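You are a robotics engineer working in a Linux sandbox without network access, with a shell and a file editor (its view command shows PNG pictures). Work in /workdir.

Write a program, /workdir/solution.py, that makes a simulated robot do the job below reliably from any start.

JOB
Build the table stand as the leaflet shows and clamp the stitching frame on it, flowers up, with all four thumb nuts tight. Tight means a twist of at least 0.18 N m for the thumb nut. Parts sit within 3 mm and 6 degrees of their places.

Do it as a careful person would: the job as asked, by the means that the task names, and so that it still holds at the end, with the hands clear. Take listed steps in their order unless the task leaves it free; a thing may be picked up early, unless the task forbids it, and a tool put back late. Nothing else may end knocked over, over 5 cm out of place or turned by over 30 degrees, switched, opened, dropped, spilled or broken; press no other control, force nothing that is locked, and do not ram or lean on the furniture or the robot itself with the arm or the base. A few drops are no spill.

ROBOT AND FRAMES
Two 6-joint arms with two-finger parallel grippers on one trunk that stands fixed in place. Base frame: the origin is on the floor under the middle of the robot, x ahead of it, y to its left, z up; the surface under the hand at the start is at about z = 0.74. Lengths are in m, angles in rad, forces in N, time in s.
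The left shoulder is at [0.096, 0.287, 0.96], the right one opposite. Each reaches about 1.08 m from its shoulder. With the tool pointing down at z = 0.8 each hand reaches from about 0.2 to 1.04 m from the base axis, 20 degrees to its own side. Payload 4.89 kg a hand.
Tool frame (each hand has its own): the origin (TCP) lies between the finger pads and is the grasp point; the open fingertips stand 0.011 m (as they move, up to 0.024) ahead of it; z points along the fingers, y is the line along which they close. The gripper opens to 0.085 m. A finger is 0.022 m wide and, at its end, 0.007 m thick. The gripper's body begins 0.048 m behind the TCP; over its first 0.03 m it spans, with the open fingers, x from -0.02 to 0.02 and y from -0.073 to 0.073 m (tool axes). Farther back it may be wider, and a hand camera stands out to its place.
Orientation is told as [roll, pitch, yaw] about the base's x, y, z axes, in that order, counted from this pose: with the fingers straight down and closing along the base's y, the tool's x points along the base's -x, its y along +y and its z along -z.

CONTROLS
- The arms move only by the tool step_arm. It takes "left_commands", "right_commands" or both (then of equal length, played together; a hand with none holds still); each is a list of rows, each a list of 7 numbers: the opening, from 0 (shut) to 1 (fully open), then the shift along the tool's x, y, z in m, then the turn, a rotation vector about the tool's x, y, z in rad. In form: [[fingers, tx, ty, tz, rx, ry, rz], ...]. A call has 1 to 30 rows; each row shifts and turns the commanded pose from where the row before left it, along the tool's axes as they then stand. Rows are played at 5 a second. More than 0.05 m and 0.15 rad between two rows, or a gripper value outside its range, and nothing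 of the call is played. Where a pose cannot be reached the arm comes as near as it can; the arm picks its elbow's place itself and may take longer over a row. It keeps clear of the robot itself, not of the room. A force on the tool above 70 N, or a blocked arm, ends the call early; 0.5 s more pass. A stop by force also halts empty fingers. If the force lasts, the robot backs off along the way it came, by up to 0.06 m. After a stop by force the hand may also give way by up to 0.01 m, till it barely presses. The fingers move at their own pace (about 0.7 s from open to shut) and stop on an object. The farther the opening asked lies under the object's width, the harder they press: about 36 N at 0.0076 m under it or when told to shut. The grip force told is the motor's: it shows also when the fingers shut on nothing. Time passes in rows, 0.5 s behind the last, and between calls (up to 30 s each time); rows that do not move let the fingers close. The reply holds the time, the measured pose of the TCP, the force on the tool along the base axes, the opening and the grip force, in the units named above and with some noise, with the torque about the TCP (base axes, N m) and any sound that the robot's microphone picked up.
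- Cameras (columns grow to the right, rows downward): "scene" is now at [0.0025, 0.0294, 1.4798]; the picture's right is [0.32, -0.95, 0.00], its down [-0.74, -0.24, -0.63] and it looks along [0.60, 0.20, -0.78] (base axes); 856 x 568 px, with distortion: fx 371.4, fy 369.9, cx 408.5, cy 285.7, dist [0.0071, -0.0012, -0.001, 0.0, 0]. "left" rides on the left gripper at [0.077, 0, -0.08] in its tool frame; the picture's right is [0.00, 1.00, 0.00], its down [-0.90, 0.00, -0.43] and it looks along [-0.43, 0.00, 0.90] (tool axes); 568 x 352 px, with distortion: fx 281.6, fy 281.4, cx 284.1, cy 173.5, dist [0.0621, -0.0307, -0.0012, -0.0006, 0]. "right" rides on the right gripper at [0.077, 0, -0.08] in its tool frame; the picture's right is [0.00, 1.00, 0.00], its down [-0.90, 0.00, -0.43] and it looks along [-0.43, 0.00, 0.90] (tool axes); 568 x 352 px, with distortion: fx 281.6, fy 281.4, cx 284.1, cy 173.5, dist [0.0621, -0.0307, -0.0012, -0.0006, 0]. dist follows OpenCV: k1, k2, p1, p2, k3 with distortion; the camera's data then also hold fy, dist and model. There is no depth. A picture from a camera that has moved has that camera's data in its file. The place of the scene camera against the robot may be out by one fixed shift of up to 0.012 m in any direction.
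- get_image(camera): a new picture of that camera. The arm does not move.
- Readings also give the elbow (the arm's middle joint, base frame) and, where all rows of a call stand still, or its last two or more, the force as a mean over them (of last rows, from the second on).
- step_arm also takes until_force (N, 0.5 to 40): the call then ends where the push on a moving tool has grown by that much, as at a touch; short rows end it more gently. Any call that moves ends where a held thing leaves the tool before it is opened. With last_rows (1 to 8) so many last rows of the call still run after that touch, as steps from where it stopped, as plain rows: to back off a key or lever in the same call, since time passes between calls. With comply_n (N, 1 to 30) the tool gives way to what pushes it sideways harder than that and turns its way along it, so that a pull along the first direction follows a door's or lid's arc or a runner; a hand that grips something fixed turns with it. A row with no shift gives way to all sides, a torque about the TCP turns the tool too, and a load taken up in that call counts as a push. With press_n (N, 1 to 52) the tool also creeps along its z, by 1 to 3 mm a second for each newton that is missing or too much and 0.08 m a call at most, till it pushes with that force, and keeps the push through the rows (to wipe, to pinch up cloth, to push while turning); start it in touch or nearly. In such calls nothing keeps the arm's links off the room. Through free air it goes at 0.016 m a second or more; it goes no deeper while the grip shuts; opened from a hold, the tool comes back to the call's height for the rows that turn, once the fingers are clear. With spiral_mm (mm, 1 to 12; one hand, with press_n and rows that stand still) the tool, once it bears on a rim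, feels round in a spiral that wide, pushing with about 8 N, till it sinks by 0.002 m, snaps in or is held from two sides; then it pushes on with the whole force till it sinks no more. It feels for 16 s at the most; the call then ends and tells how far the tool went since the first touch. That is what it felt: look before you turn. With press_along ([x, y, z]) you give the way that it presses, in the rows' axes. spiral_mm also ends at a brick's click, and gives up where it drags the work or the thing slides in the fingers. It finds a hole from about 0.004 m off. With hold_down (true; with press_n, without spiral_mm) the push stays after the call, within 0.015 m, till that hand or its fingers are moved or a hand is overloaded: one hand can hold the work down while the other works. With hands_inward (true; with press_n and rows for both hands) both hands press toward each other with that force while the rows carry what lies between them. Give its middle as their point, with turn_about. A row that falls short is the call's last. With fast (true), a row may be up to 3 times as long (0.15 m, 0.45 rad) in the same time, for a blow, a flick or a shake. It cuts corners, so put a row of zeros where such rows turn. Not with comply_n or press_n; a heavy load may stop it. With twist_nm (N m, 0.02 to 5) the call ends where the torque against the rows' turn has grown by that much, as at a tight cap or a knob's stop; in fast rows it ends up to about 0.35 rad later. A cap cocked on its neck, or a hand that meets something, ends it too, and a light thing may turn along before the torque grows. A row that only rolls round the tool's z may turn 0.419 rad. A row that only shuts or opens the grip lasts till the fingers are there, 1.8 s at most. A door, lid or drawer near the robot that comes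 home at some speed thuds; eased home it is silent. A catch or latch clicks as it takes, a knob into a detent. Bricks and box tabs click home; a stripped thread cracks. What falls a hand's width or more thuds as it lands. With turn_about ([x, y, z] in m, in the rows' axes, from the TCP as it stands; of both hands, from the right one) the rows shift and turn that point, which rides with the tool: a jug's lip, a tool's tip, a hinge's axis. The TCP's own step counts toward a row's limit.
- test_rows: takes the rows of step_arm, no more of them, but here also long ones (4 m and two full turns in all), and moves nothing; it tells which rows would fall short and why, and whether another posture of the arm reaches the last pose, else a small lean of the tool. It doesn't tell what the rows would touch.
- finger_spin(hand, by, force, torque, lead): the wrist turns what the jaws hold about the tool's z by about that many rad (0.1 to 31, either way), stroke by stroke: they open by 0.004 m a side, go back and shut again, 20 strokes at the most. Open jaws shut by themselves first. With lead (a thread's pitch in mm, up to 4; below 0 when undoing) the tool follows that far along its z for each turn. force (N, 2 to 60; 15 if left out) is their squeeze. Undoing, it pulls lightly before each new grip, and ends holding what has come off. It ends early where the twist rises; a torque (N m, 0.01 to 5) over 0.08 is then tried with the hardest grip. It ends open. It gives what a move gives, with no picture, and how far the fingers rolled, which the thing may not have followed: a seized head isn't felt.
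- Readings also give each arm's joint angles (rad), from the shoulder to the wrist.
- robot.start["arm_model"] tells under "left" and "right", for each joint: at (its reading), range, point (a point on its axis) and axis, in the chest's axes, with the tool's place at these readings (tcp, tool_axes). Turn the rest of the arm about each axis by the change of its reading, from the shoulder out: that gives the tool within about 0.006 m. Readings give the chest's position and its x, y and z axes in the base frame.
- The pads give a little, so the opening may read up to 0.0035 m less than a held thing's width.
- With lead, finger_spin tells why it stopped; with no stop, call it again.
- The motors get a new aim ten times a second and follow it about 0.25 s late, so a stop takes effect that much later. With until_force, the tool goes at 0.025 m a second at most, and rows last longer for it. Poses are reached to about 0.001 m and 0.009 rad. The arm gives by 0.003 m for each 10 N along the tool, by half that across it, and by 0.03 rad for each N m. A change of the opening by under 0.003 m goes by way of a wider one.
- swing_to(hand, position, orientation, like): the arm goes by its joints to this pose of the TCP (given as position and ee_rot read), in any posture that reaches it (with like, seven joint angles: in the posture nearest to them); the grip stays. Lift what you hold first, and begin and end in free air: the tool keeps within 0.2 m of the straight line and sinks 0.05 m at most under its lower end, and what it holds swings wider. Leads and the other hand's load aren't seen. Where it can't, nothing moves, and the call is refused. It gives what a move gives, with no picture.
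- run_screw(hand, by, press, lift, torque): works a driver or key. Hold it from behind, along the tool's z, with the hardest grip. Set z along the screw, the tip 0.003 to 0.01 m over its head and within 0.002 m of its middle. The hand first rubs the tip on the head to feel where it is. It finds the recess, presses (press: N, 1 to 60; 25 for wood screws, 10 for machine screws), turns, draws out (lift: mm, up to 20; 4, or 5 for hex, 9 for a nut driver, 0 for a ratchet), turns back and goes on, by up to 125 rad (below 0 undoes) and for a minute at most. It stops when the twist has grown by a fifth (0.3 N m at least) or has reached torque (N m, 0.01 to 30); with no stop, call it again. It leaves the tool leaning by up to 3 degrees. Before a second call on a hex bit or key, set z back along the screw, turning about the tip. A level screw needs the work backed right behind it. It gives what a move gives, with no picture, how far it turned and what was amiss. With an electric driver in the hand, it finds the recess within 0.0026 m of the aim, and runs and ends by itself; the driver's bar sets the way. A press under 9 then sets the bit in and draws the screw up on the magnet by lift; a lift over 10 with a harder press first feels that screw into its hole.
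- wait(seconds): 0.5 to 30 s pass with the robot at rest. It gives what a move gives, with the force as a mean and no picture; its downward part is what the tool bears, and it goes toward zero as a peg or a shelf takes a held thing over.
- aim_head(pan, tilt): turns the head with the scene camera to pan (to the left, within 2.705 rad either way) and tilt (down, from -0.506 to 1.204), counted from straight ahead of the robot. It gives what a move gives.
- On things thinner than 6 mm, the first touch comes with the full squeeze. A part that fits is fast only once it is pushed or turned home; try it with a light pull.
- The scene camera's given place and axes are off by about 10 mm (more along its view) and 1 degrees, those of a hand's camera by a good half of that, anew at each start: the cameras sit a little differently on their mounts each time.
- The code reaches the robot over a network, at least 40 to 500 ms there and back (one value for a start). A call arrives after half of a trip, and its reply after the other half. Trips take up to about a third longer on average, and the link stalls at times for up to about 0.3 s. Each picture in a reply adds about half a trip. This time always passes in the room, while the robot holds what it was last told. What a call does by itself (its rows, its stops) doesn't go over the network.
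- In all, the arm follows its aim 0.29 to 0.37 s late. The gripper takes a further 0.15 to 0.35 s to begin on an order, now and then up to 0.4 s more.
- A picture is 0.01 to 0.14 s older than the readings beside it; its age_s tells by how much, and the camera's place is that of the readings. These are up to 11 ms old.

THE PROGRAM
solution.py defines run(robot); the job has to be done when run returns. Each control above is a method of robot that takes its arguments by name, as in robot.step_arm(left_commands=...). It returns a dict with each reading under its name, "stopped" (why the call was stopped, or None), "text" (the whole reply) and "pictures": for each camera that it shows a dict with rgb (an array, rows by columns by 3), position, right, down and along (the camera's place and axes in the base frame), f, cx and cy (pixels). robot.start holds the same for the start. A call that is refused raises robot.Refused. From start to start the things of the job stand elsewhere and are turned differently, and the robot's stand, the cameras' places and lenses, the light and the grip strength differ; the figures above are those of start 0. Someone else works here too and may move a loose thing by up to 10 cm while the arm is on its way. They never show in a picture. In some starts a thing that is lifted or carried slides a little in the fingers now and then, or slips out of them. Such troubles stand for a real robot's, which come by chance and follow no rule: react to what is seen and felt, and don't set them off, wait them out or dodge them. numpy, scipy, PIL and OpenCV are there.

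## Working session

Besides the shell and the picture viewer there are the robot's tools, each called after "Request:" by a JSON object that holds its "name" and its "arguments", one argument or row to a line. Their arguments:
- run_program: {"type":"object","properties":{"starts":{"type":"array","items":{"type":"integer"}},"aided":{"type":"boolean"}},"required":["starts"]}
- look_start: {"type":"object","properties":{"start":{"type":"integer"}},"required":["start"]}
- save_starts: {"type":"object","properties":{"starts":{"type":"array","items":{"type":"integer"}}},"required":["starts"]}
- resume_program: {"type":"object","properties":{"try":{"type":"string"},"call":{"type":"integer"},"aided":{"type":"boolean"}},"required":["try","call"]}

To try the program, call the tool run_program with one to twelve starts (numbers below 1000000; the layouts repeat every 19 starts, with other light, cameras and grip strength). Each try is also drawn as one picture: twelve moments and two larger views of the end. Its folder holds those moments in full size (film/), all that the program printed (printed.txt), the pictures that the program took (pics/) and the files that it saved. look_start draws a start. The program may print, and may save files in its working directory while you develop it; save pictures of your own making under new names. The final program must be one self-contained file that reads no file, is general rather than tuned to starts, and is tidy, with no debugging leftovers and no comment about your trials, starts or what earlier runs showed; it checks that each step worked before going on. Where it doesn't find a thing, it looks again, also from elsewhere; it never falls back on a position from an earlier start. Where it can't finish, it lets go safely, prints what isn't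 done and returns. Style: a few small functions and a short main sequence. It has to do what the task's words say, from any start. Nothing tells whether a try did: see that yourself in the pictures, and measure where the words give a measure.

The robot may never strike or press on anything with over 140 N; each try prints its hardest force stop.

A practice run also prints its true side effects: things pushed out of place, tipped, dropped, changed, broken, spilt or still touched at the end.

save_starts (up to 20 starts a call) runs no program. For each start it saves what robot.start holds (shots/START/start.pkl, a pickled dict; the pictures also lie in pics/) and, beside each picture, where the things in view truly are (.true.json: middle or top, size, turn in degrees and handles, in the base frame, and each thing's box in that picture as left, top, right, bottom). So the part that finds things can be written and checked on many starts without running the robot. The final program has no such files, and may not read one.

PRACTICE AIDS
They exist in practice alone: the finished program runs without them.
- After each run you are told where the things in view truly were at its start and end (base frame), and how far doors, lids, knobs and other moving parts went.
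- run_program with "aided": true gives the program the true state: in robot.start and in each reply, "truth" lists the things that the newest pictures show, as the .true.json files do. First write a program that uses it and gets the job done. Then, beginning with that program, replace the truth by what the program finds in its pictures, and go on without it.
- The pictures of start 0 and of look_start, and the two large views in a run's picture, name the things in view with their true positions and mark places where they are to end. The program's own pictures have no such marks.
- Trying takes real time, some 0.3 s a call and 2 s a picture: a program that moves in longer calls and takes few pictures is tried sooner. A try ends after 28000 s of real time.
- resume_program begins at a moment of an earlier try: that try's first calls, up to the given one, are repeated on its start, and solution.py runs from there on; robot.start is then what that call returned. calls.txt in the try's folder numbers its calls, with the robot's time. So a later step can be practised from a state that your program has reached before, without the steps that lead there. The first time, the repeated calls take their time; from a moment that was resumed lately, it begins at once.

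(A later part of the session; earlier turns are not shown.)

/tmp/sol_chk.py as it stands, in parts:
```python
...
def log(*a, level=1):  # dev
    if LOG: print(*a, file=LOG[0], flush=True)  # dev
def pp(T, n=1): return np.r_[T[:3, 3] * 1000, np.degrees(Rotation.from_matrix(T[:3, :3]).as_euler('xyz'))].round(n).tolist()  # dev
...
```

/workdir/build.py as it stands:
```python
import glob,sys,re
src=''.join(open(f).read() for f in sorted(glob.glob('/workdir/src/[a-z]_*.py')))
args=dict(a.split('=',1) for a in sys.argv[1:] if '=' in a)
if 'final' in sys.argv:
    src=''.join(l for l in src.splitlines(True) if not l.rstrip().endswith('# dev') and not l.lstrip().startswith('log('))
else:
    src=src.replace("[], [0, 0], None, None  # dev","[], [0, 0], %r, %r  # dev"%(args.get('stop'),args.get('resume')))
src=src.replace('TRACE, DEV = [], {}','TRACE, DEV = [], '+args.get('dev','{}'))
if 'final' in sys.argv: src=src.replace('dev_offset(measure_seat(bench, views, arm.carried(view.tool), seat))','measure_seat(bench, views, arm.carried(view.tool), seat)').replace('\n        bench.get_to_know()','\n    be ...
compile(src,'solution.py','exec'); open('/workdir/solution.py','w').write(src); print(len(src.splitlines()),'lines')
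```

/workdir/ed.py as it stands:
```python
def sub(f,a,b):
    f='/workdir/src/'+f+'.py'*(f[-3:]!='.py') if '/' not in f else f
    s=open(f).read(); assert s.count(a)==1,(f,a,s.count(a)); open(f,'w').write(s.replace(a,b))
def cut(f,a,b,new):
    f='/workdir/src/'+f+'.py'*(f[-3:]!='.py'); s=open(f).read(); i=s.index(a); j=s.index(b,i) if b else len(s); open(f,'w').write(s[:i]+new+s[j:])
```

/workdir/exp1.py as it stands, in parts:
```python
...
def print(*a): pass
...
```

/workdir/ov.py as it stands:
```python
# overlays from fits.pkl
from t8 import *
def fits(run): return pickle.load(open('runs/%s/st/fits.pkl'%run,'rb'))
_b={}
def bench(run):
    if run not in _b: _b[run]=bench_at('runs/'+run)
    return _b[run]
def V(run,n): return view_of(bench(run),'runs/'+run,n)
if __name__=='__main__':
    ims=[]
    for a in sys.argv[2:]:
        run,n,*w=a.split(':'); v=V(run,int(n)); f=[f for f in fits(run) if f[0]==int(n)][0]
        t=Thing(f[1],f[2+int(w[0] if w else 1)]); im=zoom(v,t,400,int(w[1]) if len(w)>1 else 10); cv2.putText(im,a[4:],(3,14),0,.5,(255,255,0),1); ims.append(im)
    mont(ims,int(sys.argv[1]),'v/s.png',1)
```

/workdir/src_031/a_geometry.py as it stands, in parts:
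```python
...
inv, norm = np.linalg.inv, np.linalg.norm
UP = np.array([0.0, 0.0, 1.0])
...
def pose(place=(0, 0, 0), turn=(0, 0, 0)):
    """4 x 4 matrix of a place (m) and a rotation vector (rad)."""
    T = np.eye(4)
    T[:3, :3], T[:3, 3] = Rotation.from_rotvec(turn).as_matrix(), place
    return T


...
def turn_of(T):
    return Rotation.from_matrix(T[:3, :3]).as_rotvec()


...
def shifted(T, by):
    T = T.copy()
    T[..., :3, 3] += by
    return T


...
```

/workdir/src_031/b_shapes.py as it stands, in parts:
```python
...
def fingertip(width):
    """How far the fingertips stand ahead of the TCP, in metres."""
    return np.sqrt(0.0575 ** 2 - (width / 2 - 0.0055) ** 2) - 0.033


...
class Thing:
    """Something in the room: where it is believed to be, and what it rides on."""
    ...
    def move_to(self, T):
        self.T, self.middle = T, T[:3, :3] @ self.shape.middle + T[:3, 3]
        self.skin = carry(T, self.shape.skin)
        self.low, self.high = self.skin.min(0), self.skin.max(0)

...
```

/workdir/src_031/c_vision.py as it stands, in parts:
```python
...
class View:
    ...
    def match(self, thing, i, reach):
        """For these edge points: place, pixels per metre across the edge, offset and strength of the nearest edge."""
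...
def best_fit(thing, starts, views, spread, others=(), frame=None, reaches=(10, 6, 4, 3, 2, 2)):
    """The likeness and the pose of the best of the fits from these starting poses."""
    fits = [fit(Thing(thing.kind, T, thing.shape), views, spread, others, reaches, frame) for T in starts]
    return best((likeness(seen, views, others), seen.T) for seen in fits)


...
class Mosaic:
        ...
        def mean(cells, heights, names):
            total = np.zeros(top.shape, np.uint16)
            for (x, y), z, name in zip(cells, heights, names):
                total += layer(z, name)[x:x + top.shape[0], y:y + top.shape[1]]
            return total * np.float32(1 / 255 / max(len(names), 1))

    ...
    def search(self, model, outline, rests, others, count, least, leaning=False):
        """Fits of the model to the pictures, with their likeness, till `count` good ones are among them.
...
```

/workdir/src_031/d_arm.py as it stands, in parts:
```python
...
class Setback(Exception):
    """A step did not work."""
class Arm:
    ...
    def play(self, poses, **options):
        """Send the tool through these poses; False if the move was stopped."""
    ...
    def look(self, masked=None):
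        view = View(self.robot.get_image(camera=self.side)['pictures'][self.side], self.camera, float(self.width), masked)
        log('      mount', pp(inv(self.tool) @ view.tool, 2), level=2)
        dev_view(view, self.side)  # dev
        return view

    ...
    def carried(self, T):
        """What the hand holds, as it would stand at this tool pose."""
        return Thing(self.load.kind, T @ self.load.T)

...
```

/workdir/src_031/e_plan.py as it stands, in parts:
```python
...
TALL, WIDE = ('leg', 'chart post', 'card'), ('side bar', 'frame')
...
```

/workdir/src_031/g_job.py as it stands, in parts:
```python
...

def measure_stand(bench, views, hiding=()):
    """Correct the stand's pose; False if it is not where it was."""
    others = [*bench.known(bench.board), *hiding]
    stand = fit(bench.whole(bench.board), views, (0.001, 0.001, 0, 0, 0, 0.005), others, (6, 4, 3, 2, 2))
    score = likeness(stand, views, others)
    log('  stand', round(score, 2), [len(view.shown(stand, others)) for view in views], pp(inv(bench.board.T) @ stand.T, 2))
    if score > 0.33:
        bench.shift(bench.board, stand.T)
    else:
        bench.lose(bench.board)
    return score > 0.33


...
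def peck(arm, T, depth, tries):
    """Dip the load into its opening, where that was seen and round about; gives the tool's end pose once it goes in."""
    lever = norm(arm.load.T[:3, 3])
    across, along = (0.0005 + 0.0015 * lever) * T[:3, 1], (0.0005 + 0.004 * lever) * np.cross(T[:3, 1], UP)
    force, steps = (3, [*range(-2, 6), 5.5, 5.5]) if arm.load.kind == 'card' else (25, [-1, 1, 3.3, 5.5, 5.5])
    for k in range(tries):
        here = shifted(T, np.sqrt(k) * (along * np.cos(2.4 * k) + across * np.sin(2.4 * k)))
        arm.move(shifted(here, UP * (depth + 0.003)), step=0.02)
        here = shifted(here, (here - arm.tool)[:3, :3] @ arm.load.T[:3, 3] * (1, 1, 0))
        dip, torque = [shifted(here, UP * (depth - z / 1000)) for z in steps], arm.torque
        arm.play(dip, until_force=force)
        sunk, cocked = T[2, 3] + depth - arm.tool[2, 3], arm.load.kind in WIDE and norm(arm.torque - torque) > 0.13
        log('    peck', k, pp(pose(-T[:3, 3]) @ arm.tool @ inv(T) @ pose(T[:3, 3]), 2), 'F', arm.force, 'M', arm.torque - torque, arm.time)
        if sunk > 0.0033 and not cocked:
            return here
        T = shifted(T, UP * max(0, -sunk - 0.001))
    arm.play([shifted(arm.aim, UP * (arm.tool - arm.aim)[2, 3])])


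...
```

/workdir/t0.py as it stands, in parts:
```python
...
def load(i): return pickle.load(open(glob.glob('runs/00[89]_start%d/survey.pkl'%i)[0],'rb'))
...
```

View /workdir/v/s.png

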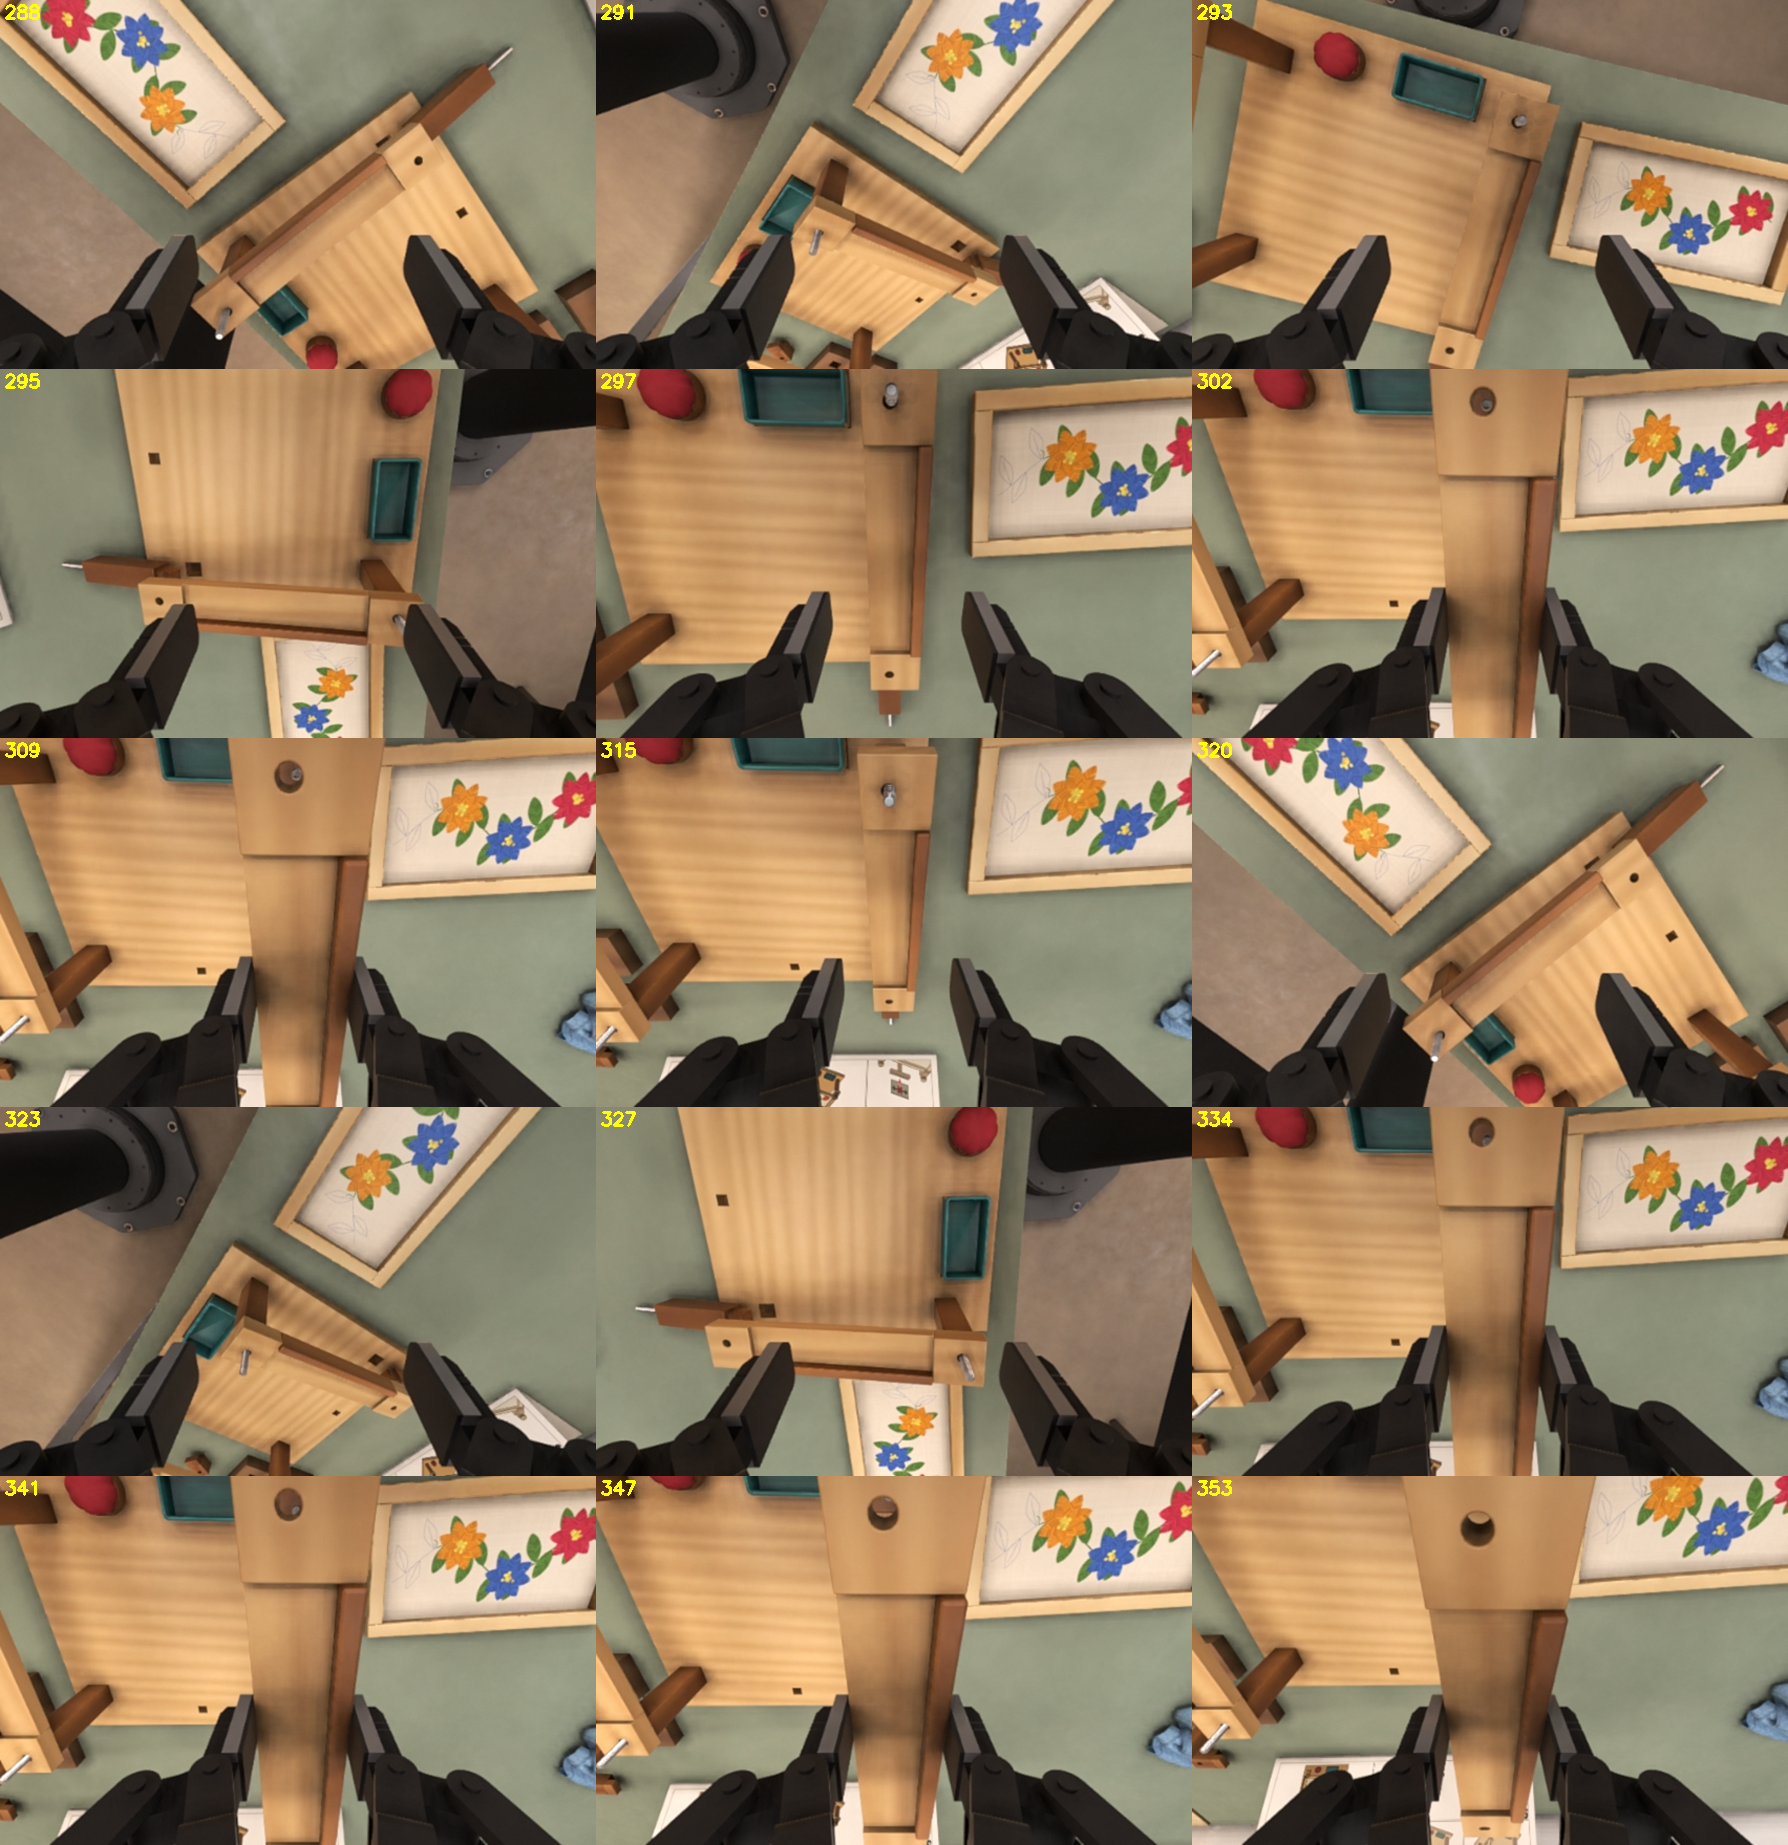

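```bash
cd /workdir && cat > t56.py <<'E'
import glob,re,numpy as np,collections
n=collections.Counter()
for f in sorted(glob.glob('runs/0[123]*_start*/log.txt')):
    if f<'runs/018': continue
    kind=None; out=[]; seqs=[]
    for l in open(f):
        m=re.match(r'([a-z ]+) \[',l)
        if m and not l.startswith(' '):
            if out: seqs.append(out)
            kind=m.group(1); out=[]
        if kind!='side bar': continue
        if l.startswith('  gripped'): out.append('g'+l.split()[-1])
        if l.startswith('  in hand'):
            v=eval(re.search(r'\[.*\]',l).group(0)); out.append('H(%.1f,%.1f,p%.1f)'%(v[0],v[2],v[4]))
        if l.startswith('    peck'):
            v=eval(re.search(r'\[.*?\]',l).group(0)); F,M=[np.array(x.split(),float) for x in re.findall(r'[FM] \[(.*?)\]',l)]
            out.append('P(z%.1f F%.1f M%.2f)'%(43-v[2],F[2],np.linalg.norm(M)))
        if l.startswith('    lower'): out.append('L%.1f'%eval(re.search(r'\[.*?\]',l).group(0))[2])
        if l.startswith('  placed'): v=eval(re.search(r'\[.*?\]',l).group(0)); out.append('ok(%.1f,%.1f,%.1f)'%tuple(v[:3]))
        if l.startswith('SETBACK'): out.append('['+l[8:35].strip()+']')
    if out: seqs.append(out)
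    for s in seqs:
        k=sum(o[0]=='P' for o in s); n[k]+=1
        if k>1: print(f[5:-8],' '.join(s)[:420])
print(sorted(n.items()))
E
python t56.py
```

```text
018_start48 g21.1 H(-0.3,-0.0,p-0.0) P(z4.1 F1.3 M0.20) P(z6.1 F-1.1 M0.00) L-0.0 ok(0.3,1.3,0.0)
018_start48 g20.4 H(0.2,0.0,p0.0) P(z4.2 F1.8 M0.15) P(z4.9 F-1.4 M0.03) L2.4 L2.5 ok(0.6,-0.6,0.0)
018_start49 g27.0 H(0.3,2.2,p-5.1) H(-0.2,-0.3,p0.0) P(z4.0 F1.9 M0.27) P(z6.2 F-1.0 M0.02) L-2.3 ok(2.0,-5.2,0.0) [the side bar does not sit i] [no side bar can be taken] [no side bar can be taken] [no side bar can be taken] [no side bar can be taken] [no side bar can be taken]
018_start53 g28.3 H(0.3,0.0,p-0.0) P(z4.5 F1.3 M0.31) P(z4.4 F1.5 M0.30) P(z6.4 F-1.6 M0.01) L-0.0 ok(0.1,0.4,0.0)
018_start53 g29.0 H(-0.5,0.0,p0.0) P(z0.4 F11.9 M0.21) P(z0.3 F11.0 M0.15) P(z5.2 F-0.8 M0.04) L-0.0 ok(-1.7,-0.3,0.0)
020_start51 g33.9 H(-0.9,0.0,p0.0) P(z0.6 F9.8 M0.14) P(z0.4 F10.1 M0.14) P(z0.4 F9.1 M0.14) P(z5.3 F-0.9 M0.03) L-0.1 ok(0.6,-0.8,0.0)
023_start101 g40.7 H(-0.1,0.0,p-0.0) P(z5.1 F2.6 M0.43) P(z0.3 F9.1 M0.35) P(z0.6 F10.6 M0.17) P(z4.1 F3.1 M0.41) P(z0.7 F7.8 M0.31) P(z0.8 F8.3 M0.14) P(z5.9 F-1.3 M0.05) L-0.3 ok(0.9,-0.3,0.0)
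023_start105 g22.0 H(-0.2,-0.0,p-0.0) P(z5.3 F1.3 M0.22) P(z6.3 F-0.7 M0.01) L0.2 ok(0.1,0.5,0.0)
024_start203 g36.0 H(-0.2,-0.0,p0.0) P(z0.3 F9.2 M0.10) P(z0.3 F9.7 M0.14) P(z5.2 F-0.4 M0.05) L-0.0 ok(-0.8,-0.5,0.0)
024_start207 g26.1 H(-0.1,-0.0,p-0.0) P(z5.0 F2.7 M0.32) P(z5.7 F-0.8 M0.06) L-0.1 ok(-0.1,0.3,0.0)
026_start303 g41.9 H(0.7,0.0,p0.0) P(z3.9 F3.6 M0.33) P(z4.0 F2.6 M0.28) P(z3.6 F1.4 M0.28) P(z4.1 F2.8 M0.36) P(z3.6 F2.6 M0.23) P(z3.8 F2.1 M0.28) P(z4.2 F2.8 M0.33) P(z3.7 F1.7 M0.24) P(z0.6 F12.0 M0.35) H(0.0,-0.5,p0.0) P(z0.2 F10.7 M0.25) P(z3.3 F3.6 M0.40) P(z3.5 F3.4 M0.30) P(z0.5 F12.0 M0.32) P(z0.2 F9.7 M0.35) P(z0.3 F12.3 M0.32) P(z0.3 F9.7 M0.27) P(z4.3 F-1.3 M0.07) L0.3 ok(-0.6,0.2,0.0)
026_start303 g41.9 H(1.0,0.0,p-0.0) P(z4.8 F3.9 M0.33) P(z5.0 F-1.1 M0.06) L-0.1 ok(-0.0,-1.3,0.0)
026_start304 g27.3 H(-1.0,0.0,p0.0) P(z5.3 F1.0 M0.31) P(z5.2 F-0.4 M0.18) P(z5.6 F-1.1 M0.02) L0.3 ok(0.1,1.0,0.0)
026_start312 g30.9 H(-0.4,0.0,p0.0) P(z3.4 F2.7 M0.31) P(z3.9 F3.0 M0.23) P(z5.0 F-0.7 M0.05) L-0.1 ok(0.7,-0.2,0.0)
026_start312 g30.2 H(1.9,-2.0,p-0.0) P(z2.2 F7.5 M0.03) P(z4.9 F1.5 M0.23) P(z5.4 F-0.1 M0.05) L-1.1 ok(-0.6,-0.8,0.0)
027_start404 g37.7 H(-0.3,-0.0,p0.0) P(z0.1 F11.6 M0.20) P(z5.2 F-0.5 M0.07) L0.4 ok(0.5,0.2,0.0)
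027_start404 g37.4 H(0.3,0.0,p-0.0) P(z0.3 F11.7 M0.17) P(z5.9 F-0.8 M0.01) L0.2 ok(-0.2,0.2,0.0)
029_start604 g32.7 H(-0.9,0.0,p-0.0) P(z5.1 F1.0 M0.14) P(z2.6 F6.9 M0.14) P(z2.5 F6.7 M0.11) P(z2.4 F4.7 M0.16) P(z5.5 F-0.2 M0.06) L-1.8 ok(-0.3,-1.3,0.0)
030_start701 g27.9 H(0.1,0.0,p-0.0) P(z4.4 F2.9 M0.24) P(z6.3 F0.0 M0.08) L0.2 ok(-0.0,0.7,0.0)
030_start714 g29.9 H(0.2,-0.0,p0.0) P(z0.1 F10.3 M0.17) P(z0.2 F10.1 M0.17) P(z6.2 F-0.4 M0.08) L0.1 ok(-0.9,0.6,0.0)
030_start715 g30.5 H(0.3,0.0,p-0.0) P(z4.9 F1.7 M0.30) P(z5.2 F-0.4 M0.05) L0.8 ok(0.7,0.7,0.0)
[(0, 56), (1, 115), (2, 10), (3, 7), (4, 1), (5, 1), (7, 1), (17, 1)]
```

```bash
cd /workdir && export OMP_NUM_THREADS=1 OPENBLAS_NUM_THREADS=1 && cat > t57.py <<'E'
from ov import *
def pivot(view,load,width,sz):
    pads=view.tool@pose(UP*(fingertip(width)-0.005)); held=Thing('side bar',view.tool@load)
    starts=[pads@pose(turn=(0,t,0))@inv(pads)@held.T for t in (0,-0.06,0.06)]
    s,T=best_fit(held,starts,[view],(0.0003,0,sz,0,0.05,0),(),pads,(6,4,3,2,2))
    return s,inv(pads)@T@inv(held.T)@pads,pads
out={}
for run in sorted(glob.glob('runs/02[6-9]*_start*')+glob.glob('runs/030*_start*')):
    run=run[5:]
    try: F=fits(run)
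    except Exception: continue
    for f in F:
        if f[1]=='side bar' and f[5]==[] and f[3][2,3]>.9:
            v=V(run,f[0]); load=inv(v.tool)@f[3]
            for sz in (0,0.001):
                r=[]
                for wrong in (0,0.055,-0.055):
                    P=pose(UP*(fingertip(v.width)-0.005)); s,D,pads=pivot(v,P@pose(turn=(0,wrong,0))@inv(P)@load,v.width,sz); r+=[np.degrees(turn_of(D)[1]+wrong)]
                out.setdefault(sz,[]).append(r+[s,D[2,3]*1000,D[0,3]*1000])
    _b=__import__('ov')._b; _b.clear()
for k,r in out.items():
    r=np.array(r); print(k,len(r),'mean',r.mean(0),'sd',r.std(0),'max',abs(r).max(0), 'min score', r[:,3].min())
E
python t57.py
```

```text
0 66 mean [-0.01  0.03 -0.04  0.76  0.   -0.01] sd [0.18 0.17 0.18 0.07 0.   0.05] max [0.47 0.49 0.47 0.87 0.   0.16] min score 0.42719882842033147
0.001 66 mean [-0.01  0.04 -0.05  0.77 -0.04  0.  ] sd [0.21 0.2  0.2  0.07 0.27 0.07] max [0.9  0.88 0.79 0.87 0.98 0.35] min score 0.4297218734218229
```

```bash
cd /workdir && export OMP_NUM_THREADS=1 OPENBLAS_NUM_THREADS=1 && python - <<'E'
from ed import *
sub('g_job','''def measure_stand(''','''def measure_pivot(arm):
    """Correct how the held side bar has turned between the finger pads, as it does with one end on a stud; gives the angle."""
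    view = arm.look()
    held, pads = arm.carried(view.tool), view.tool @ pose(UP * (fingertip(arm.width) - 0.005))
    starts = [pads @ pose(turn=(0, turn, 0)) @ inv(pads) @ held.T for turn in (0, -0.06, 0.06)]
    score, T = best_fit(held, starts, [view], (0.0003, 0, 0.001, 0, 0.05, 0), (), pads, (6, 4, 3, 2, 2))
    log('    pivot', round(score, 2), pp(inv(pads) @ T @ inv(held.T) @ pads, 2))
    if score < 0.35:
        raise Setback('the side bar is not seen in the hand')
    arm.load.move_to(inv(view.tool) @ T)
    return norm(turn_of(inv(held.T) @ T))


def measure_stand(''')
sub('g_job',"""        dip, torque = [shifted(here, UP * (depth - z / 1000)) for z in steps], arm.torque
        arm.play(dip, until_force=force)
        sunk, cocked = T[2, 3] + depth - arm.tool[2, 3], arm.load.kind in WIDE and norm(arm.torque - torque) > 0.13
""","""        goal, torque = T @ arm.load.T, arm.torque
        arm.play([shifted(here, UP * (depth - z / 1000)) for z in steps], until_force=force)
        sunk = T[2, 3] + depth - arm.tool[2, 3]
        cocked = arm.load.kind == 'side bar' and (measure_pivot(arm) > 0.022 or norm(arm.torque - torque) > 0.13)
""")
sub('g_job',"        T = shifted(T, UP * max(0, -sunk - 0.001))","        T = shifted(goal @ inv(arm.load.T), UP * max(0, -sunk - 0.001))")
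E
python build.py "dev={'cap':800,'stop':'frame','only':['leg','side bar'],'again':{'side bar':[1.3,1.3,1.8,None]}}" && timeout 300 python t18.py 3 0.0 2>&1 | tail -3
```

```text
1877 lines
setback: the thumb nut does not go in
setback: the thumb nut does not go in
[] 21.366385221481323
```

Request:
{"name": "run_program", "arguments": {
  "starts": [1015,48,105,303,801,802,803,804],
  "aided": true
}}

```text
start 1015: the program ran to its end; ended at 568 s after 356 calls; force stops 0; side effects: none; picture: runs/032_start1015/film.png
truly, at the start (base frame, m): stand board middle [0.546, 0.116, 0.751], turned -92.0 degrees; stand leg middle [0.647, -0.112, 0.819], turned -90.0 degrees; toe clamp middle [0.552, -0.138, 0.75], turned -127.0 degrees; stand leg middle [0.647, -0.179, 0.819], turned -90.0 degrees; toe clamp middle [0.843, -0.222, 0.75], turned 174.0 degrees; stand leg middle [0.646, -0.245, 0.819], turned -90.0 degrees; toe clamp middle [0.573, -0.327, 0.75], turned -160.0 degrees; stand leg middle [0.646, -0.312, 0.819], turned -90.0 degrees; toe clamp middle [0.416, -0.36, 0.75], turned 46.0 degrees; side bar middle [0.647, 0.431, 0.75], turned -4.0 degrees; side bar middle [0.833, 0.453, 0.75], turned -90.0 degrees; stitching frame middle [0.505, 0.44, 0.747], turned -89.0 degrees; needle dish middle [0.809, 0.022, 0.752], turned 104.0 degrees; pincushion middle [0.807, -0.143, 0.762], turned 76.0 degrees; chart post middle [0.731, -0.135, 0.823], turned -90.0 degrees; stitch chart card middle [0.729, -0.27, 0.78], turned -90.0 degrees
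truly, at the end (base frame, m): stand board middle [0.546, 0.116, 0.751], turned -92.0 degrees; stand leg middle [0.639, -0.003, 0.821], turned 177.0 degrees; toe clamp middle [0.552, -0.138, 0.75], turned -127.0 degrees; stand leg middle [0.648, 0.227, 0.821], turned 178.0 degrees; toe clamp middle [0.843, -0.222, 0.75], turned 174.0 degrees; stand leg middle [0.454, 0.235, 0.821], turned 88.0 degrees; toe clamp middle [0.573, -0.327, 0.75], turned -160.0 degrees; stand leg middle [0.445, 0.005, 0.821], turned -2.0 degrees; toe clamp middle [0.416, -0.36, 0.75], turned 46.0 degrees; side bar middle [0.543, -0.004, 0.862], turned -92.0 degrees; side bar middle [0.551, 0.235, 0.862], turned 88.0 degrees; stitching frame middle [0.505, 0.44, 0.747], turned -89.0 degrees; needle dish middle [0.809, 0.022, 0.752], turned 104.0 degrees; pincushion middle [0.807, -0.143, 0.762], turned 76.0 degrees; chart post middle [0.731, -0.135, 0.823], turned -90.0 degrees; stitch chart card middle [0.729, -0.27, 0.78], turned -90.0 degrees
the stand is built and the frame is clamped

start 48: the program ran to its end; ended at 583 s after 350 calls; force stops 0; side effects: none; picture: runs/032_start48/film.png
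truly, at the start (base frame, m): stand board middle [0.675, 0.199, 0.751], turned -89.0 degrees; stand leg middle [0.696, 0.0, 0.819], turned -90.0 degrees; toe clamp middle [0.46, -0.209, 0.75], turned 21.0 degrees; stand leg middle [0.696, -0.067, 0.819], turned -90.0 degrees; toe clamp middle [0.545, -0.104, 0.75], turned 98.0 degrees; stand leg middle [0.696, -0.133, 0.819], turned -90.0 degrees; toe clamp middle [0.622, -0.081, 0.75], turned 88.0 degrees; stand leg middle [0.696, -0.2, 0.819], turned -90.0 degrees; toe clamp middle [0.464, 0.047, 0.75], turned 25.0 degrees; side bar middle [0.868, 0.3, 0.75], turned 179.0 degrees; side bar middle [0.753, 0.59, 0.75], turned -128.0 degrees; stitching frame middle [0.535, 0.532, 0.747], turned -100.0 degrees; needle dish middle [0.561, -0.009, 0.752], turned 19.0 degrees; pincushion middle [0.856, -0.076, 0.762], turned -120.0 degrees; chart post middle [0.782, -0.054, 0.823], turned -93.0 degrees; stitch chart card middle [0.773, -0.189, 0.78], turned -93.0 degrees
truly, at the end (base frame, m): stand board middle [0.675, 0.199, 0.751], turned -89.0 degrees; stand leg middle [0.774, 0.086, 0.821], turned -179.0 degrees; toe clamp middle [0.46, -0.209, 0.75], turned 21.0 degrees; stand leg middle [0.77, 0.316, 0.821], turned -179.0 degrees; toe clamp middle [0.545, -0.104, 0.75], turned 98.0 degrees; stand leg middle [0.58, 0.082, 0.821], turned -179.0 degrees; toe clamp middle [0.622, -0.081, 0.75], turned 88.0 degrees; stand leg middle [0.575, 0.312, 0.821], turned -89.0 degrees; toe clamp middle [0.464, 0.047, 0.75], turned 25.0 degrees; side bar middle [0.678, 0.08, 0.862], turned -89.0 degrees; side bar middle [0.672, 0.319, 0.862], turned 91.0 degrees; stitching frame middle [0.535, 0.532, 0.747], turned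 -100.0 degrees; needle dish middle [0.561, -0.009, 0.752], turned 19.0 degrees; pincushion middle [0.856, -0.076, 0.762], turned -120.0 degrees; chart post middle [0.782, -0.054, 0.823], turned -93.0 degrees; stitch chart card middle [0.773, -0.189, 0.78], turned -93.0 degrees
the stand is built and the frame is clamped

start 105: the program ran to its end; ended at 590 s after 343 calls; force stops 0; side effects: none; picture: runs/032_start105/film.png
truly, at the start (base frame, m): stand board middle [0.675, 0.199, 0.751], turned -89.0 degrees; stand leg middle [0.696, 0.0, 0.819], turned -90.0 degrees; toe clamp middle [0.46, -0.209, 0.75], turned 21.0 degrees; stand leg middle [0.696, -0.067, 0.819], turned -90.0 degrees; toe clamp middle [0.545, -0.104, 0.75], turned 98.0 degrees; stand leg middle [0.696, -0.133, 0.819], turned -90.0 degrees; toe clamp middle [0.622, -0.081, 0.75], turned 88.0 degrees; stand leg middle [0.696, -0.2, 0.819], turned -90.0 degrees; toe clamp middle [0.464, 0.047, 0.75], turned 25.0 degrees; side bar middle [0.868, 0.3, 0.75], turned 179.0 degrees; side bar middle [0.753, 0.59, 0.75], turned -128.0 degrees; stitching frame middle [0.535, 0.532, 0.747], turned -100.0 degrees; needle dish middle [0.561, -0.009, 0.752], turned 19.0 degrees; pincushion middle [0.856, -0.076, 0.762], turned -120.0 degrees; chart post middle [0.782, -0.054, 0.823], turned -93.0 degrees; stitch chart card middle [0.773, -0.189, 0.78], turned -93.0 degrees
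truly, at the end (base frame, m): stand board middle [0.675, 0.199, 0.751], turned -89.0 degrees; stand leg middle [0.774, 0.086, 0.821], turned -179.0 degrees; toe clamp middle [0.46, -0.209, 0.75], turned 21.0 degrees; stand leg middle [0.77, 0.316, 0.821], turned -179.0 degrees; toe clamp middle [0.545, -0.104, 0.75], turned 98.0 degrees; stand leg middle [0.58, 0.082, 0.821], turned -179.0 degrees; toe clamp middle [0.622, -0.081, 0.75], turned 88.0 degrees; stand leg middle [0.575, 0.312, 0.821], turned -89.0 degrees; toe clamp middle [0.464, 0.047, 0.75], turned 25.0 degrees; side bar middle [0.678, 0.08, 0.862], turned -89.0 degrees; side bar middle [0.672, 0.318, 0.862], turned 92.0 degrees; stitching frame middle [0.535, 0.532, 0.747], turned -100.0 degrees; needle dish middle [0.561, -0.009, 0.752], turned 19.0 degrees; pincushion middle [0.856, -0.076, 0.762], turned -120.0 degrees; chart post middle [0.782, -0.054, 0.823], turned -93.0 degrees; stitch chart card middle [0.773, -0.189, 0.78], turned -93.0 degrees
setback: the side bar slipped out
setback: the side bar slipped out
the stand is built and the frame is clamped

start 303: the program ran to its end; ended at 643 s after 361 calls; force stops 0; side effects: none; picture: runs/032_start303/film.png
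truly, at the start (base frame, m): stand board middle [0.537, 0.147, 0.751], turned -92.0 degrees; stand leg middle [0.609, -0.067, 0.819], turned -93.0 degrees; toe clamp middle [0.421, -0.063, 0.75], turned 96.0 degrees; stand leg middle [0.605, -0.134, 0.819], turned -93.0 degrees; toe clamp middle [0.437, -0.116, 0.75], turned -88.0 degrees; stand leg middle [0.601, -0.2, 0.819], turned -93.0 degrees; toe clamp middle [0.395, -0.206, 0.75], turned -33.0 degrees; stand leg middle [0.597, -0.267, 0.819], turned -93.0 degrees; toe clamp middle [0.409, -0.295, 0.75], turned -80.0 degrees; side bar middle [0.62, 0.499, 0.75], turned -7.0 degrees; side bar middle [0.744, 0.445, 0.75], turned -1.0 degrees; stitching frame middle [0.464, 0.484, 0.747], turned -95.0 degrees; needle dish middle [0.511, -0.099, 0.752], turned -91.0 degrees; pincushion middle [0.502, -0.163, 0.76], turned -3.0 degrees; chart post middle [0.709, -0.105, 0.823], turned -98.0 degrees; stitch chart card middle [0.687, -0.238, 0.78], turned -98.0 degrees
truly, at the end (base frame, m): stand board middle [0.537, 0.147, 0.751], turned -92.0 degrees; stand leg middle [0.436, 0.035, 0.821], turned 88.0 degrees; toe clamp middle [0.421, -0.063, 0.75], turned 96.0 degrees; stand leg middle [0.638, 0.258, 0.821], turned 178.0 degrees; toe clamp middle [0.437, -0.116, 0.75], turned -88.0 degrees; stand leg middle [0.63, 0.028, 0.821], turned 178.0 degrees; toe clamp middle [0.395, -0.206, 0.75], turned -33.0 degrees; stand leg middle [0.444, 0.265, 0.821], turned 88.0 degrees; toe clamp middle [0.409, -0.295, 0.75], turned -80.0 degrees; side bar middle [0.542, 0.266, 0.862], turned 88.0 degrees; side bar middle [0.532, 0.026, 0.862], turned -92.0 degrees; stitching frame middle [0.464, 0.484, 0.747],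 turned -95.0 degrees; needle dish middle [0.511, -0.099, 0.752], turned -91.0 degrees; pincushion middle [0.502, -0.163, 0.76], turned -3.0 degrees; chart post middle [0.709, -0.105, 0.823], turned -98.0 degrees; stitch chart card middle [0.687, -0.238, 0.78], turned -98.0 degrees
the stand is built and the frame is clamped

start 801: the program ran to its end; ended at 651 s after 313 calls; force stops 0; side effects: none; picture: runs/032_start801/film.png
truly, at the start (base frame, m): stand board middle [0.68, 0.306, 0.751], turned -93.0 degrees; stand leg middle [0.703, 0.083, 0.819], turned -89.0 degrees; toe clamp middle [0.518, 0.106, 0.75], turned -95.0 degrees; stand leg middle [0.705, 0.016, 0.819], turned -89.0 degrees; toe clamp middle [0.564, -0.03, 0.75], turned -147.0 degrees; stand leg middle [0.707, -0.05, 0.819], turned -89.0 degrees; toe clamp middle [0.489, 0.167, 0.75], turned 30.0 degrees; stand leg middle [0.709, -0.117, 0.819], turned -89.0 degrees; toe clamp middle [0.627, -0.106, 0.75], turned -103.0 degrees; side bar middle [0.666, 0.619, 0.75], turned 176.0 degrees; side bar middle [0.902, 0.582, 0.75], turned 123.0 degrees; stitching frame middle [0.532, 0.621, 0.747], turned -96.0 degrees; needle dish middle [0.618, 0.069, 0.752], turned -81.0 degrees; pincushion middle [0.629, -0.03, 0.769], turned 101.0 degrees; chart post middle [0.808, 0.054, 0.823], turned -88.0 degrees; stitch chart card middle [0.811, -0.081, 0.78], turned -88.0 degrees
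truly, at the end (base frame, m): stand board middle [0.68, 0.306, 0.751], turned -93.0 degrees; stand leg middle [0.77, 0.186, 0.821], turned 177.0 degrees; toe clamp middle [0.518, 0.106, 0.75], turned -95.0 degrees; stand leg middle [0.783, 0.415, 0.821], turned 177.0 degrees; toe clamp middle [0.564, -0.03, 0.75], turned -147.0 degrees; stand leg middle [0.576, 0.197, 0.821], turned 177.0 degrees; toe clamp middle [0.489, 0.167, 0.75], turned 30.0 degrees; stand leg middle [0.589, 0.426, 0.821], turned 87.0 degrees; toe clamp middle [0.627, -0.106, 0.75], turned -103.0 degrees; side bar middle [0.673, 0.186, 0.862], turned -93.0 degrees; side bar middle [0.687, 0.425, 0.862], turned 87.0 degrees; stitching frame middle [0.532, 0.621, 0.747], turned -96.0 degrees; needle dish middle [0.618, 0.069, 0.752], turned -81.0 degrees; pincushion middle [0.629, -0.03, 0.769], turned 101.0 degrees; chart post middle [0.808, 0.054, 0.823], turned -88.0 degrees; stitch chart card middle [0.811, -0.081, 0.78], turned -88.0 degrees
the stand is built and the frame is clamped

start 802: the program ran to its end; ended at 757 s after 349 calls; force stops 0; side effects: none; picture: runs/032_start802/film.png
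truly, at the start (base frame, m): stand board middle [0.593, 0.212, 0.751], turned -91.0 degrees; stand leg middle [0.651, -0.021, 0.819], turned -95.0 degrees; toe clamp middle [0.415, 0.011, 0.75], turned -103.0 degrees; stand leg middle [0.645, -0.088, 0.819], turned -95.0 degrees; toe clamp middle [0.818, -0.109, 0.75], turned -155.0 degrees; stand leg middle [0.64, -0.154, 0.819], turned -95.0 degrees; toe clamp middle [0.415, -0.1, 0.75], turned -108.0 degrees; stand leg middle [0.634, -0.22, 0.819], turned -95.0 degrees; toe clamp middle [0.492, -0.161, 0.75], turned -109.0 degrees; side bar middle [0.638, 0.509, 0.75], turned -1.0 degrees; side bar middle [0.815, 0.546, 0.75], turned 178.0 degrees; stitching frame middle [0.514, 0.52, 0.747], turned -90.0 degrees; needle dish middle [0.514, 0.009, 0.752], turned 171.0 degrees; pincushion middle [0.48, -0.071, 0.762], turned 11.0 degrees; chart post middle [0.727, -0.031, 0.823], turned -87.0 degrees; stitch chart card middle [0.733, -0.166, 0.78], turned -87.0 degrees
truly, at the end (base frame, m): stand board middle [0.593, 0.212, 0.751], turned -91.0 degrees; stand leg middle [0.494, 0.098, 0.821], turned 89.0 degrees; toe clamp middle [0.415, 0.011, 0.75], turned -103.0 degrees; stand leg middle [0.692, 0.325, 0.821], turned 179.0 degrees; toe clamp middle [0.818, -0.109, 0.75], turned -155.0 degrees; stand leg middle [0.688, 0.095, 0.821], turned 179.0 degrees; toe clamp middle [0.415, -0.1, 0.75], turned -108.0 degrees; stand leg middle [0.498, 0.328, 0.821], turned -1.0 degrees; toe clamp middle [0.492, -0.161, 0.75], turned -109.0 degrees; side bar middle [0.595, 0.332, 0.862], turned 89.0 degrees; side bar middle [0.592, 0.091, 0.862], turned -91.0 degrees; stitching frame middle [0.514, 0.52, 0.747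], turned -90.0 degrees; needle dish middle [0.514, 0.009, 0.752], turned 171.0 degrees; pincushion middle [0.48, -0.071, 0.762], turned 11.0 degrees; chart post middle [0.727, -0.031, 0.823], turned -87.0 degrees; stitch chart card middle [0.733, -0.166, 0.78], turned -87.0 degrees
setback: the leg slipped out
the stand is built and the frame is clamped

start 803: the program ran to its end; ended at 493 s after 272 calls; force stops 0; side effects: none; picture: runs/032_start803/film.png
truly, at the start (base frame, m): stand board middle [0.59, 0.226, 0.751], turned -90.0 degrees; stand leg middle [0.649, 0.017, 0.819], turned -89.0 degrees; toe clamp middle [0.476, 0.028, 0.75], turned -58.0 degrees; stand leg middle [0.65, -0.05, 0.819], turned -89.0 degrees; toe clamp middle [0.388, 0.089, 0.75], turned -22.0 degrees; stand leg middle [0.651, -0.116, 0.819], turned -89.0 degrees; toe clamp middle [0.518, -0.222, 0.75], turned -110.0 degrees; stand leg middle [0.653, -0.183, 0.819], turned -89.0 degrees; toe clamp middle [0.802, -0.033, 0.75], turned -146.0 degrees; side bar middle [0.62, 0.513, 0.75], turned -8.0 degrees; side bar middle [0.846, 0.533, 0.75], turned -73.0 degrees; stitching frame middle [0.484, 0.534, 0.747], turned -95.0 degrees; needle dish middle [0.574, -0.056, 0.752], turned -86.0 degrees; pincushion middle [0.419, -0.115, 0.762], turned 91.0 degrees; chart post middle [0.728, -0.042, 0.823], turned -88.0 degrees; stitch chart card middle [0.731, -0.177, 0.78], turned -88.0 degrees
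truly, at the end (base frame, m): stand board middle [0.59, 0.226, 0.751], turned -90.0 degrees; stand leg middle [0.492, 0.34, 0.821], turned 90.0 degrees; toe clamp middle [0.476, 0.028, 0.75], turned -58.0 degrees; stand leg middle [0.493, 0.11, 0.821], turned -180.0 degrees; toe clamp middle [0.388, 0.089, 0.75], turned -22.0 degrees; stand leg middle [0.687, 0.111, 0.821], turned -180.0 degrees; toe clamp middle [0.518, -0.222, 0.75], turned -110.0 degrees; stand leg middle [0.686, 0.341, 0.821], turned 90.0 degrees; toe clamp middle [0.802, -0.033, 0.75], turned -146.0 degrees; side bar middle [0.591, 0.107, 0.862], turned -90.0 degrees; side bar middle [0.59, 0.345, 0.862], turned 90.0 degrees; stitching frame middle [0.484, 0.534, 0.747], turned -95.0 degrees; needle dish middle [0.574, -0.056, 0.752], turned -86.0 degrees; pincushion middle [0.419, -0.115, 0.762], turned 91.0 degrees; chart post middle [0.728, -0.042, 0.823], turned -88.0 degrees; stitch chart card middle [0.731, -0.177, 0.78], turned -88.0 degrees
the stand is built and the frame is clamped

start 804: the program ran to its end; ended at 473 s after 271 calls; force stops 0; side effects: none; picture: runs/032_start804/film.png
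truly, at the start (base frame, m): stand board middle [0.581, 0.21, 0.751], turned -90.0 degrees; stand leg middle [0.649, -0.005, 0.819], turned -89.0 degrees; toe clamp middle [0.485, 0.02, 0.75], turned 125.0 degrees; stand leg middle [0.65, -0.072, 0.819], turned -89.0 degrees; toe clamp middle [0.557, -0.098, 0.75], turned -81.0 degrees; stand leg middle [0.652, -0.138, 0.819], turned -89.0 degrees; toe clamp middle [0.483, -0.139, 0.75], turned -100.0 degrees; stand leg middle [0.654, -0.205, 0.819], turned -89.0 degrees; toe clamp middle [0.579, -0.244, 0.75], turned -85.0 degrees; side bar middle [0.633, 0.52, 0.75], turned 0.0 degrees; side bar middle [0.782, 0.448, 0.75], turned 169.0 degrees; stitching frame middle [0.486, 0.538, 0.747], turned -85.0 degrees; needle dish middle [0.566, -0.011, 0.752], turned -66.0 degrees; pincushion middle [0.801, -0.081, 0.762], turned -136.0 degrees; chart post middle [0.731, -0.035, 0.823], turned -90.0 degrees; stitch chart card middle [0.729, -0.17, 0.78], turned -90.0 degrees
truly, at the end (base frame, m): stand board middle [0.581, 0.21, 0.751], turned -90.0 degrees; stand leg middle [0.678, 0.325, 0.821], turned 180.0 degrees; toe clamp middle [0.485, 0.02, 0.75], turned 125.0 degrees; stand leg middle [0.484, 0.095, 0.821], turned 90.0 degrees; toe clamp middle [0.557, -0.098, 0.75], turned -81.0 degrees; stand leg middle [0.678, 0.095, 0.821], turned 180.0 degrees; toe clamp middle [0.483, -0.139, 0.75], turned -100.0 degrees; stand leg middle [0.484, 0.325, 0.821], turned 180.0 degrees; toe clamp middle [0.579, -0.244, 0.75], turned -85.0 degrees; side bar middle [0.581, 0.329, 0.862], turned 90.0 degrees; side bar middle [0.58, 0.091, 0.862], turned -90.0 degrees; stitching frame middle [0.486, 0.538, 0.747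], turned -85.0 degrees; needle dish middle [0.566, -0.011, 0.752], turned -66.0 degrees; pincushion middle [0.801, -0.081, 0.762], turned -136.0 degrees; chart post middle [0.731, -0.035, 0.823], turned -90.0 degrees; stitch chart card middle [0.729, -0.17, 0.78], turned -90.0 degrees
the stand is built and the frame is clamped
```

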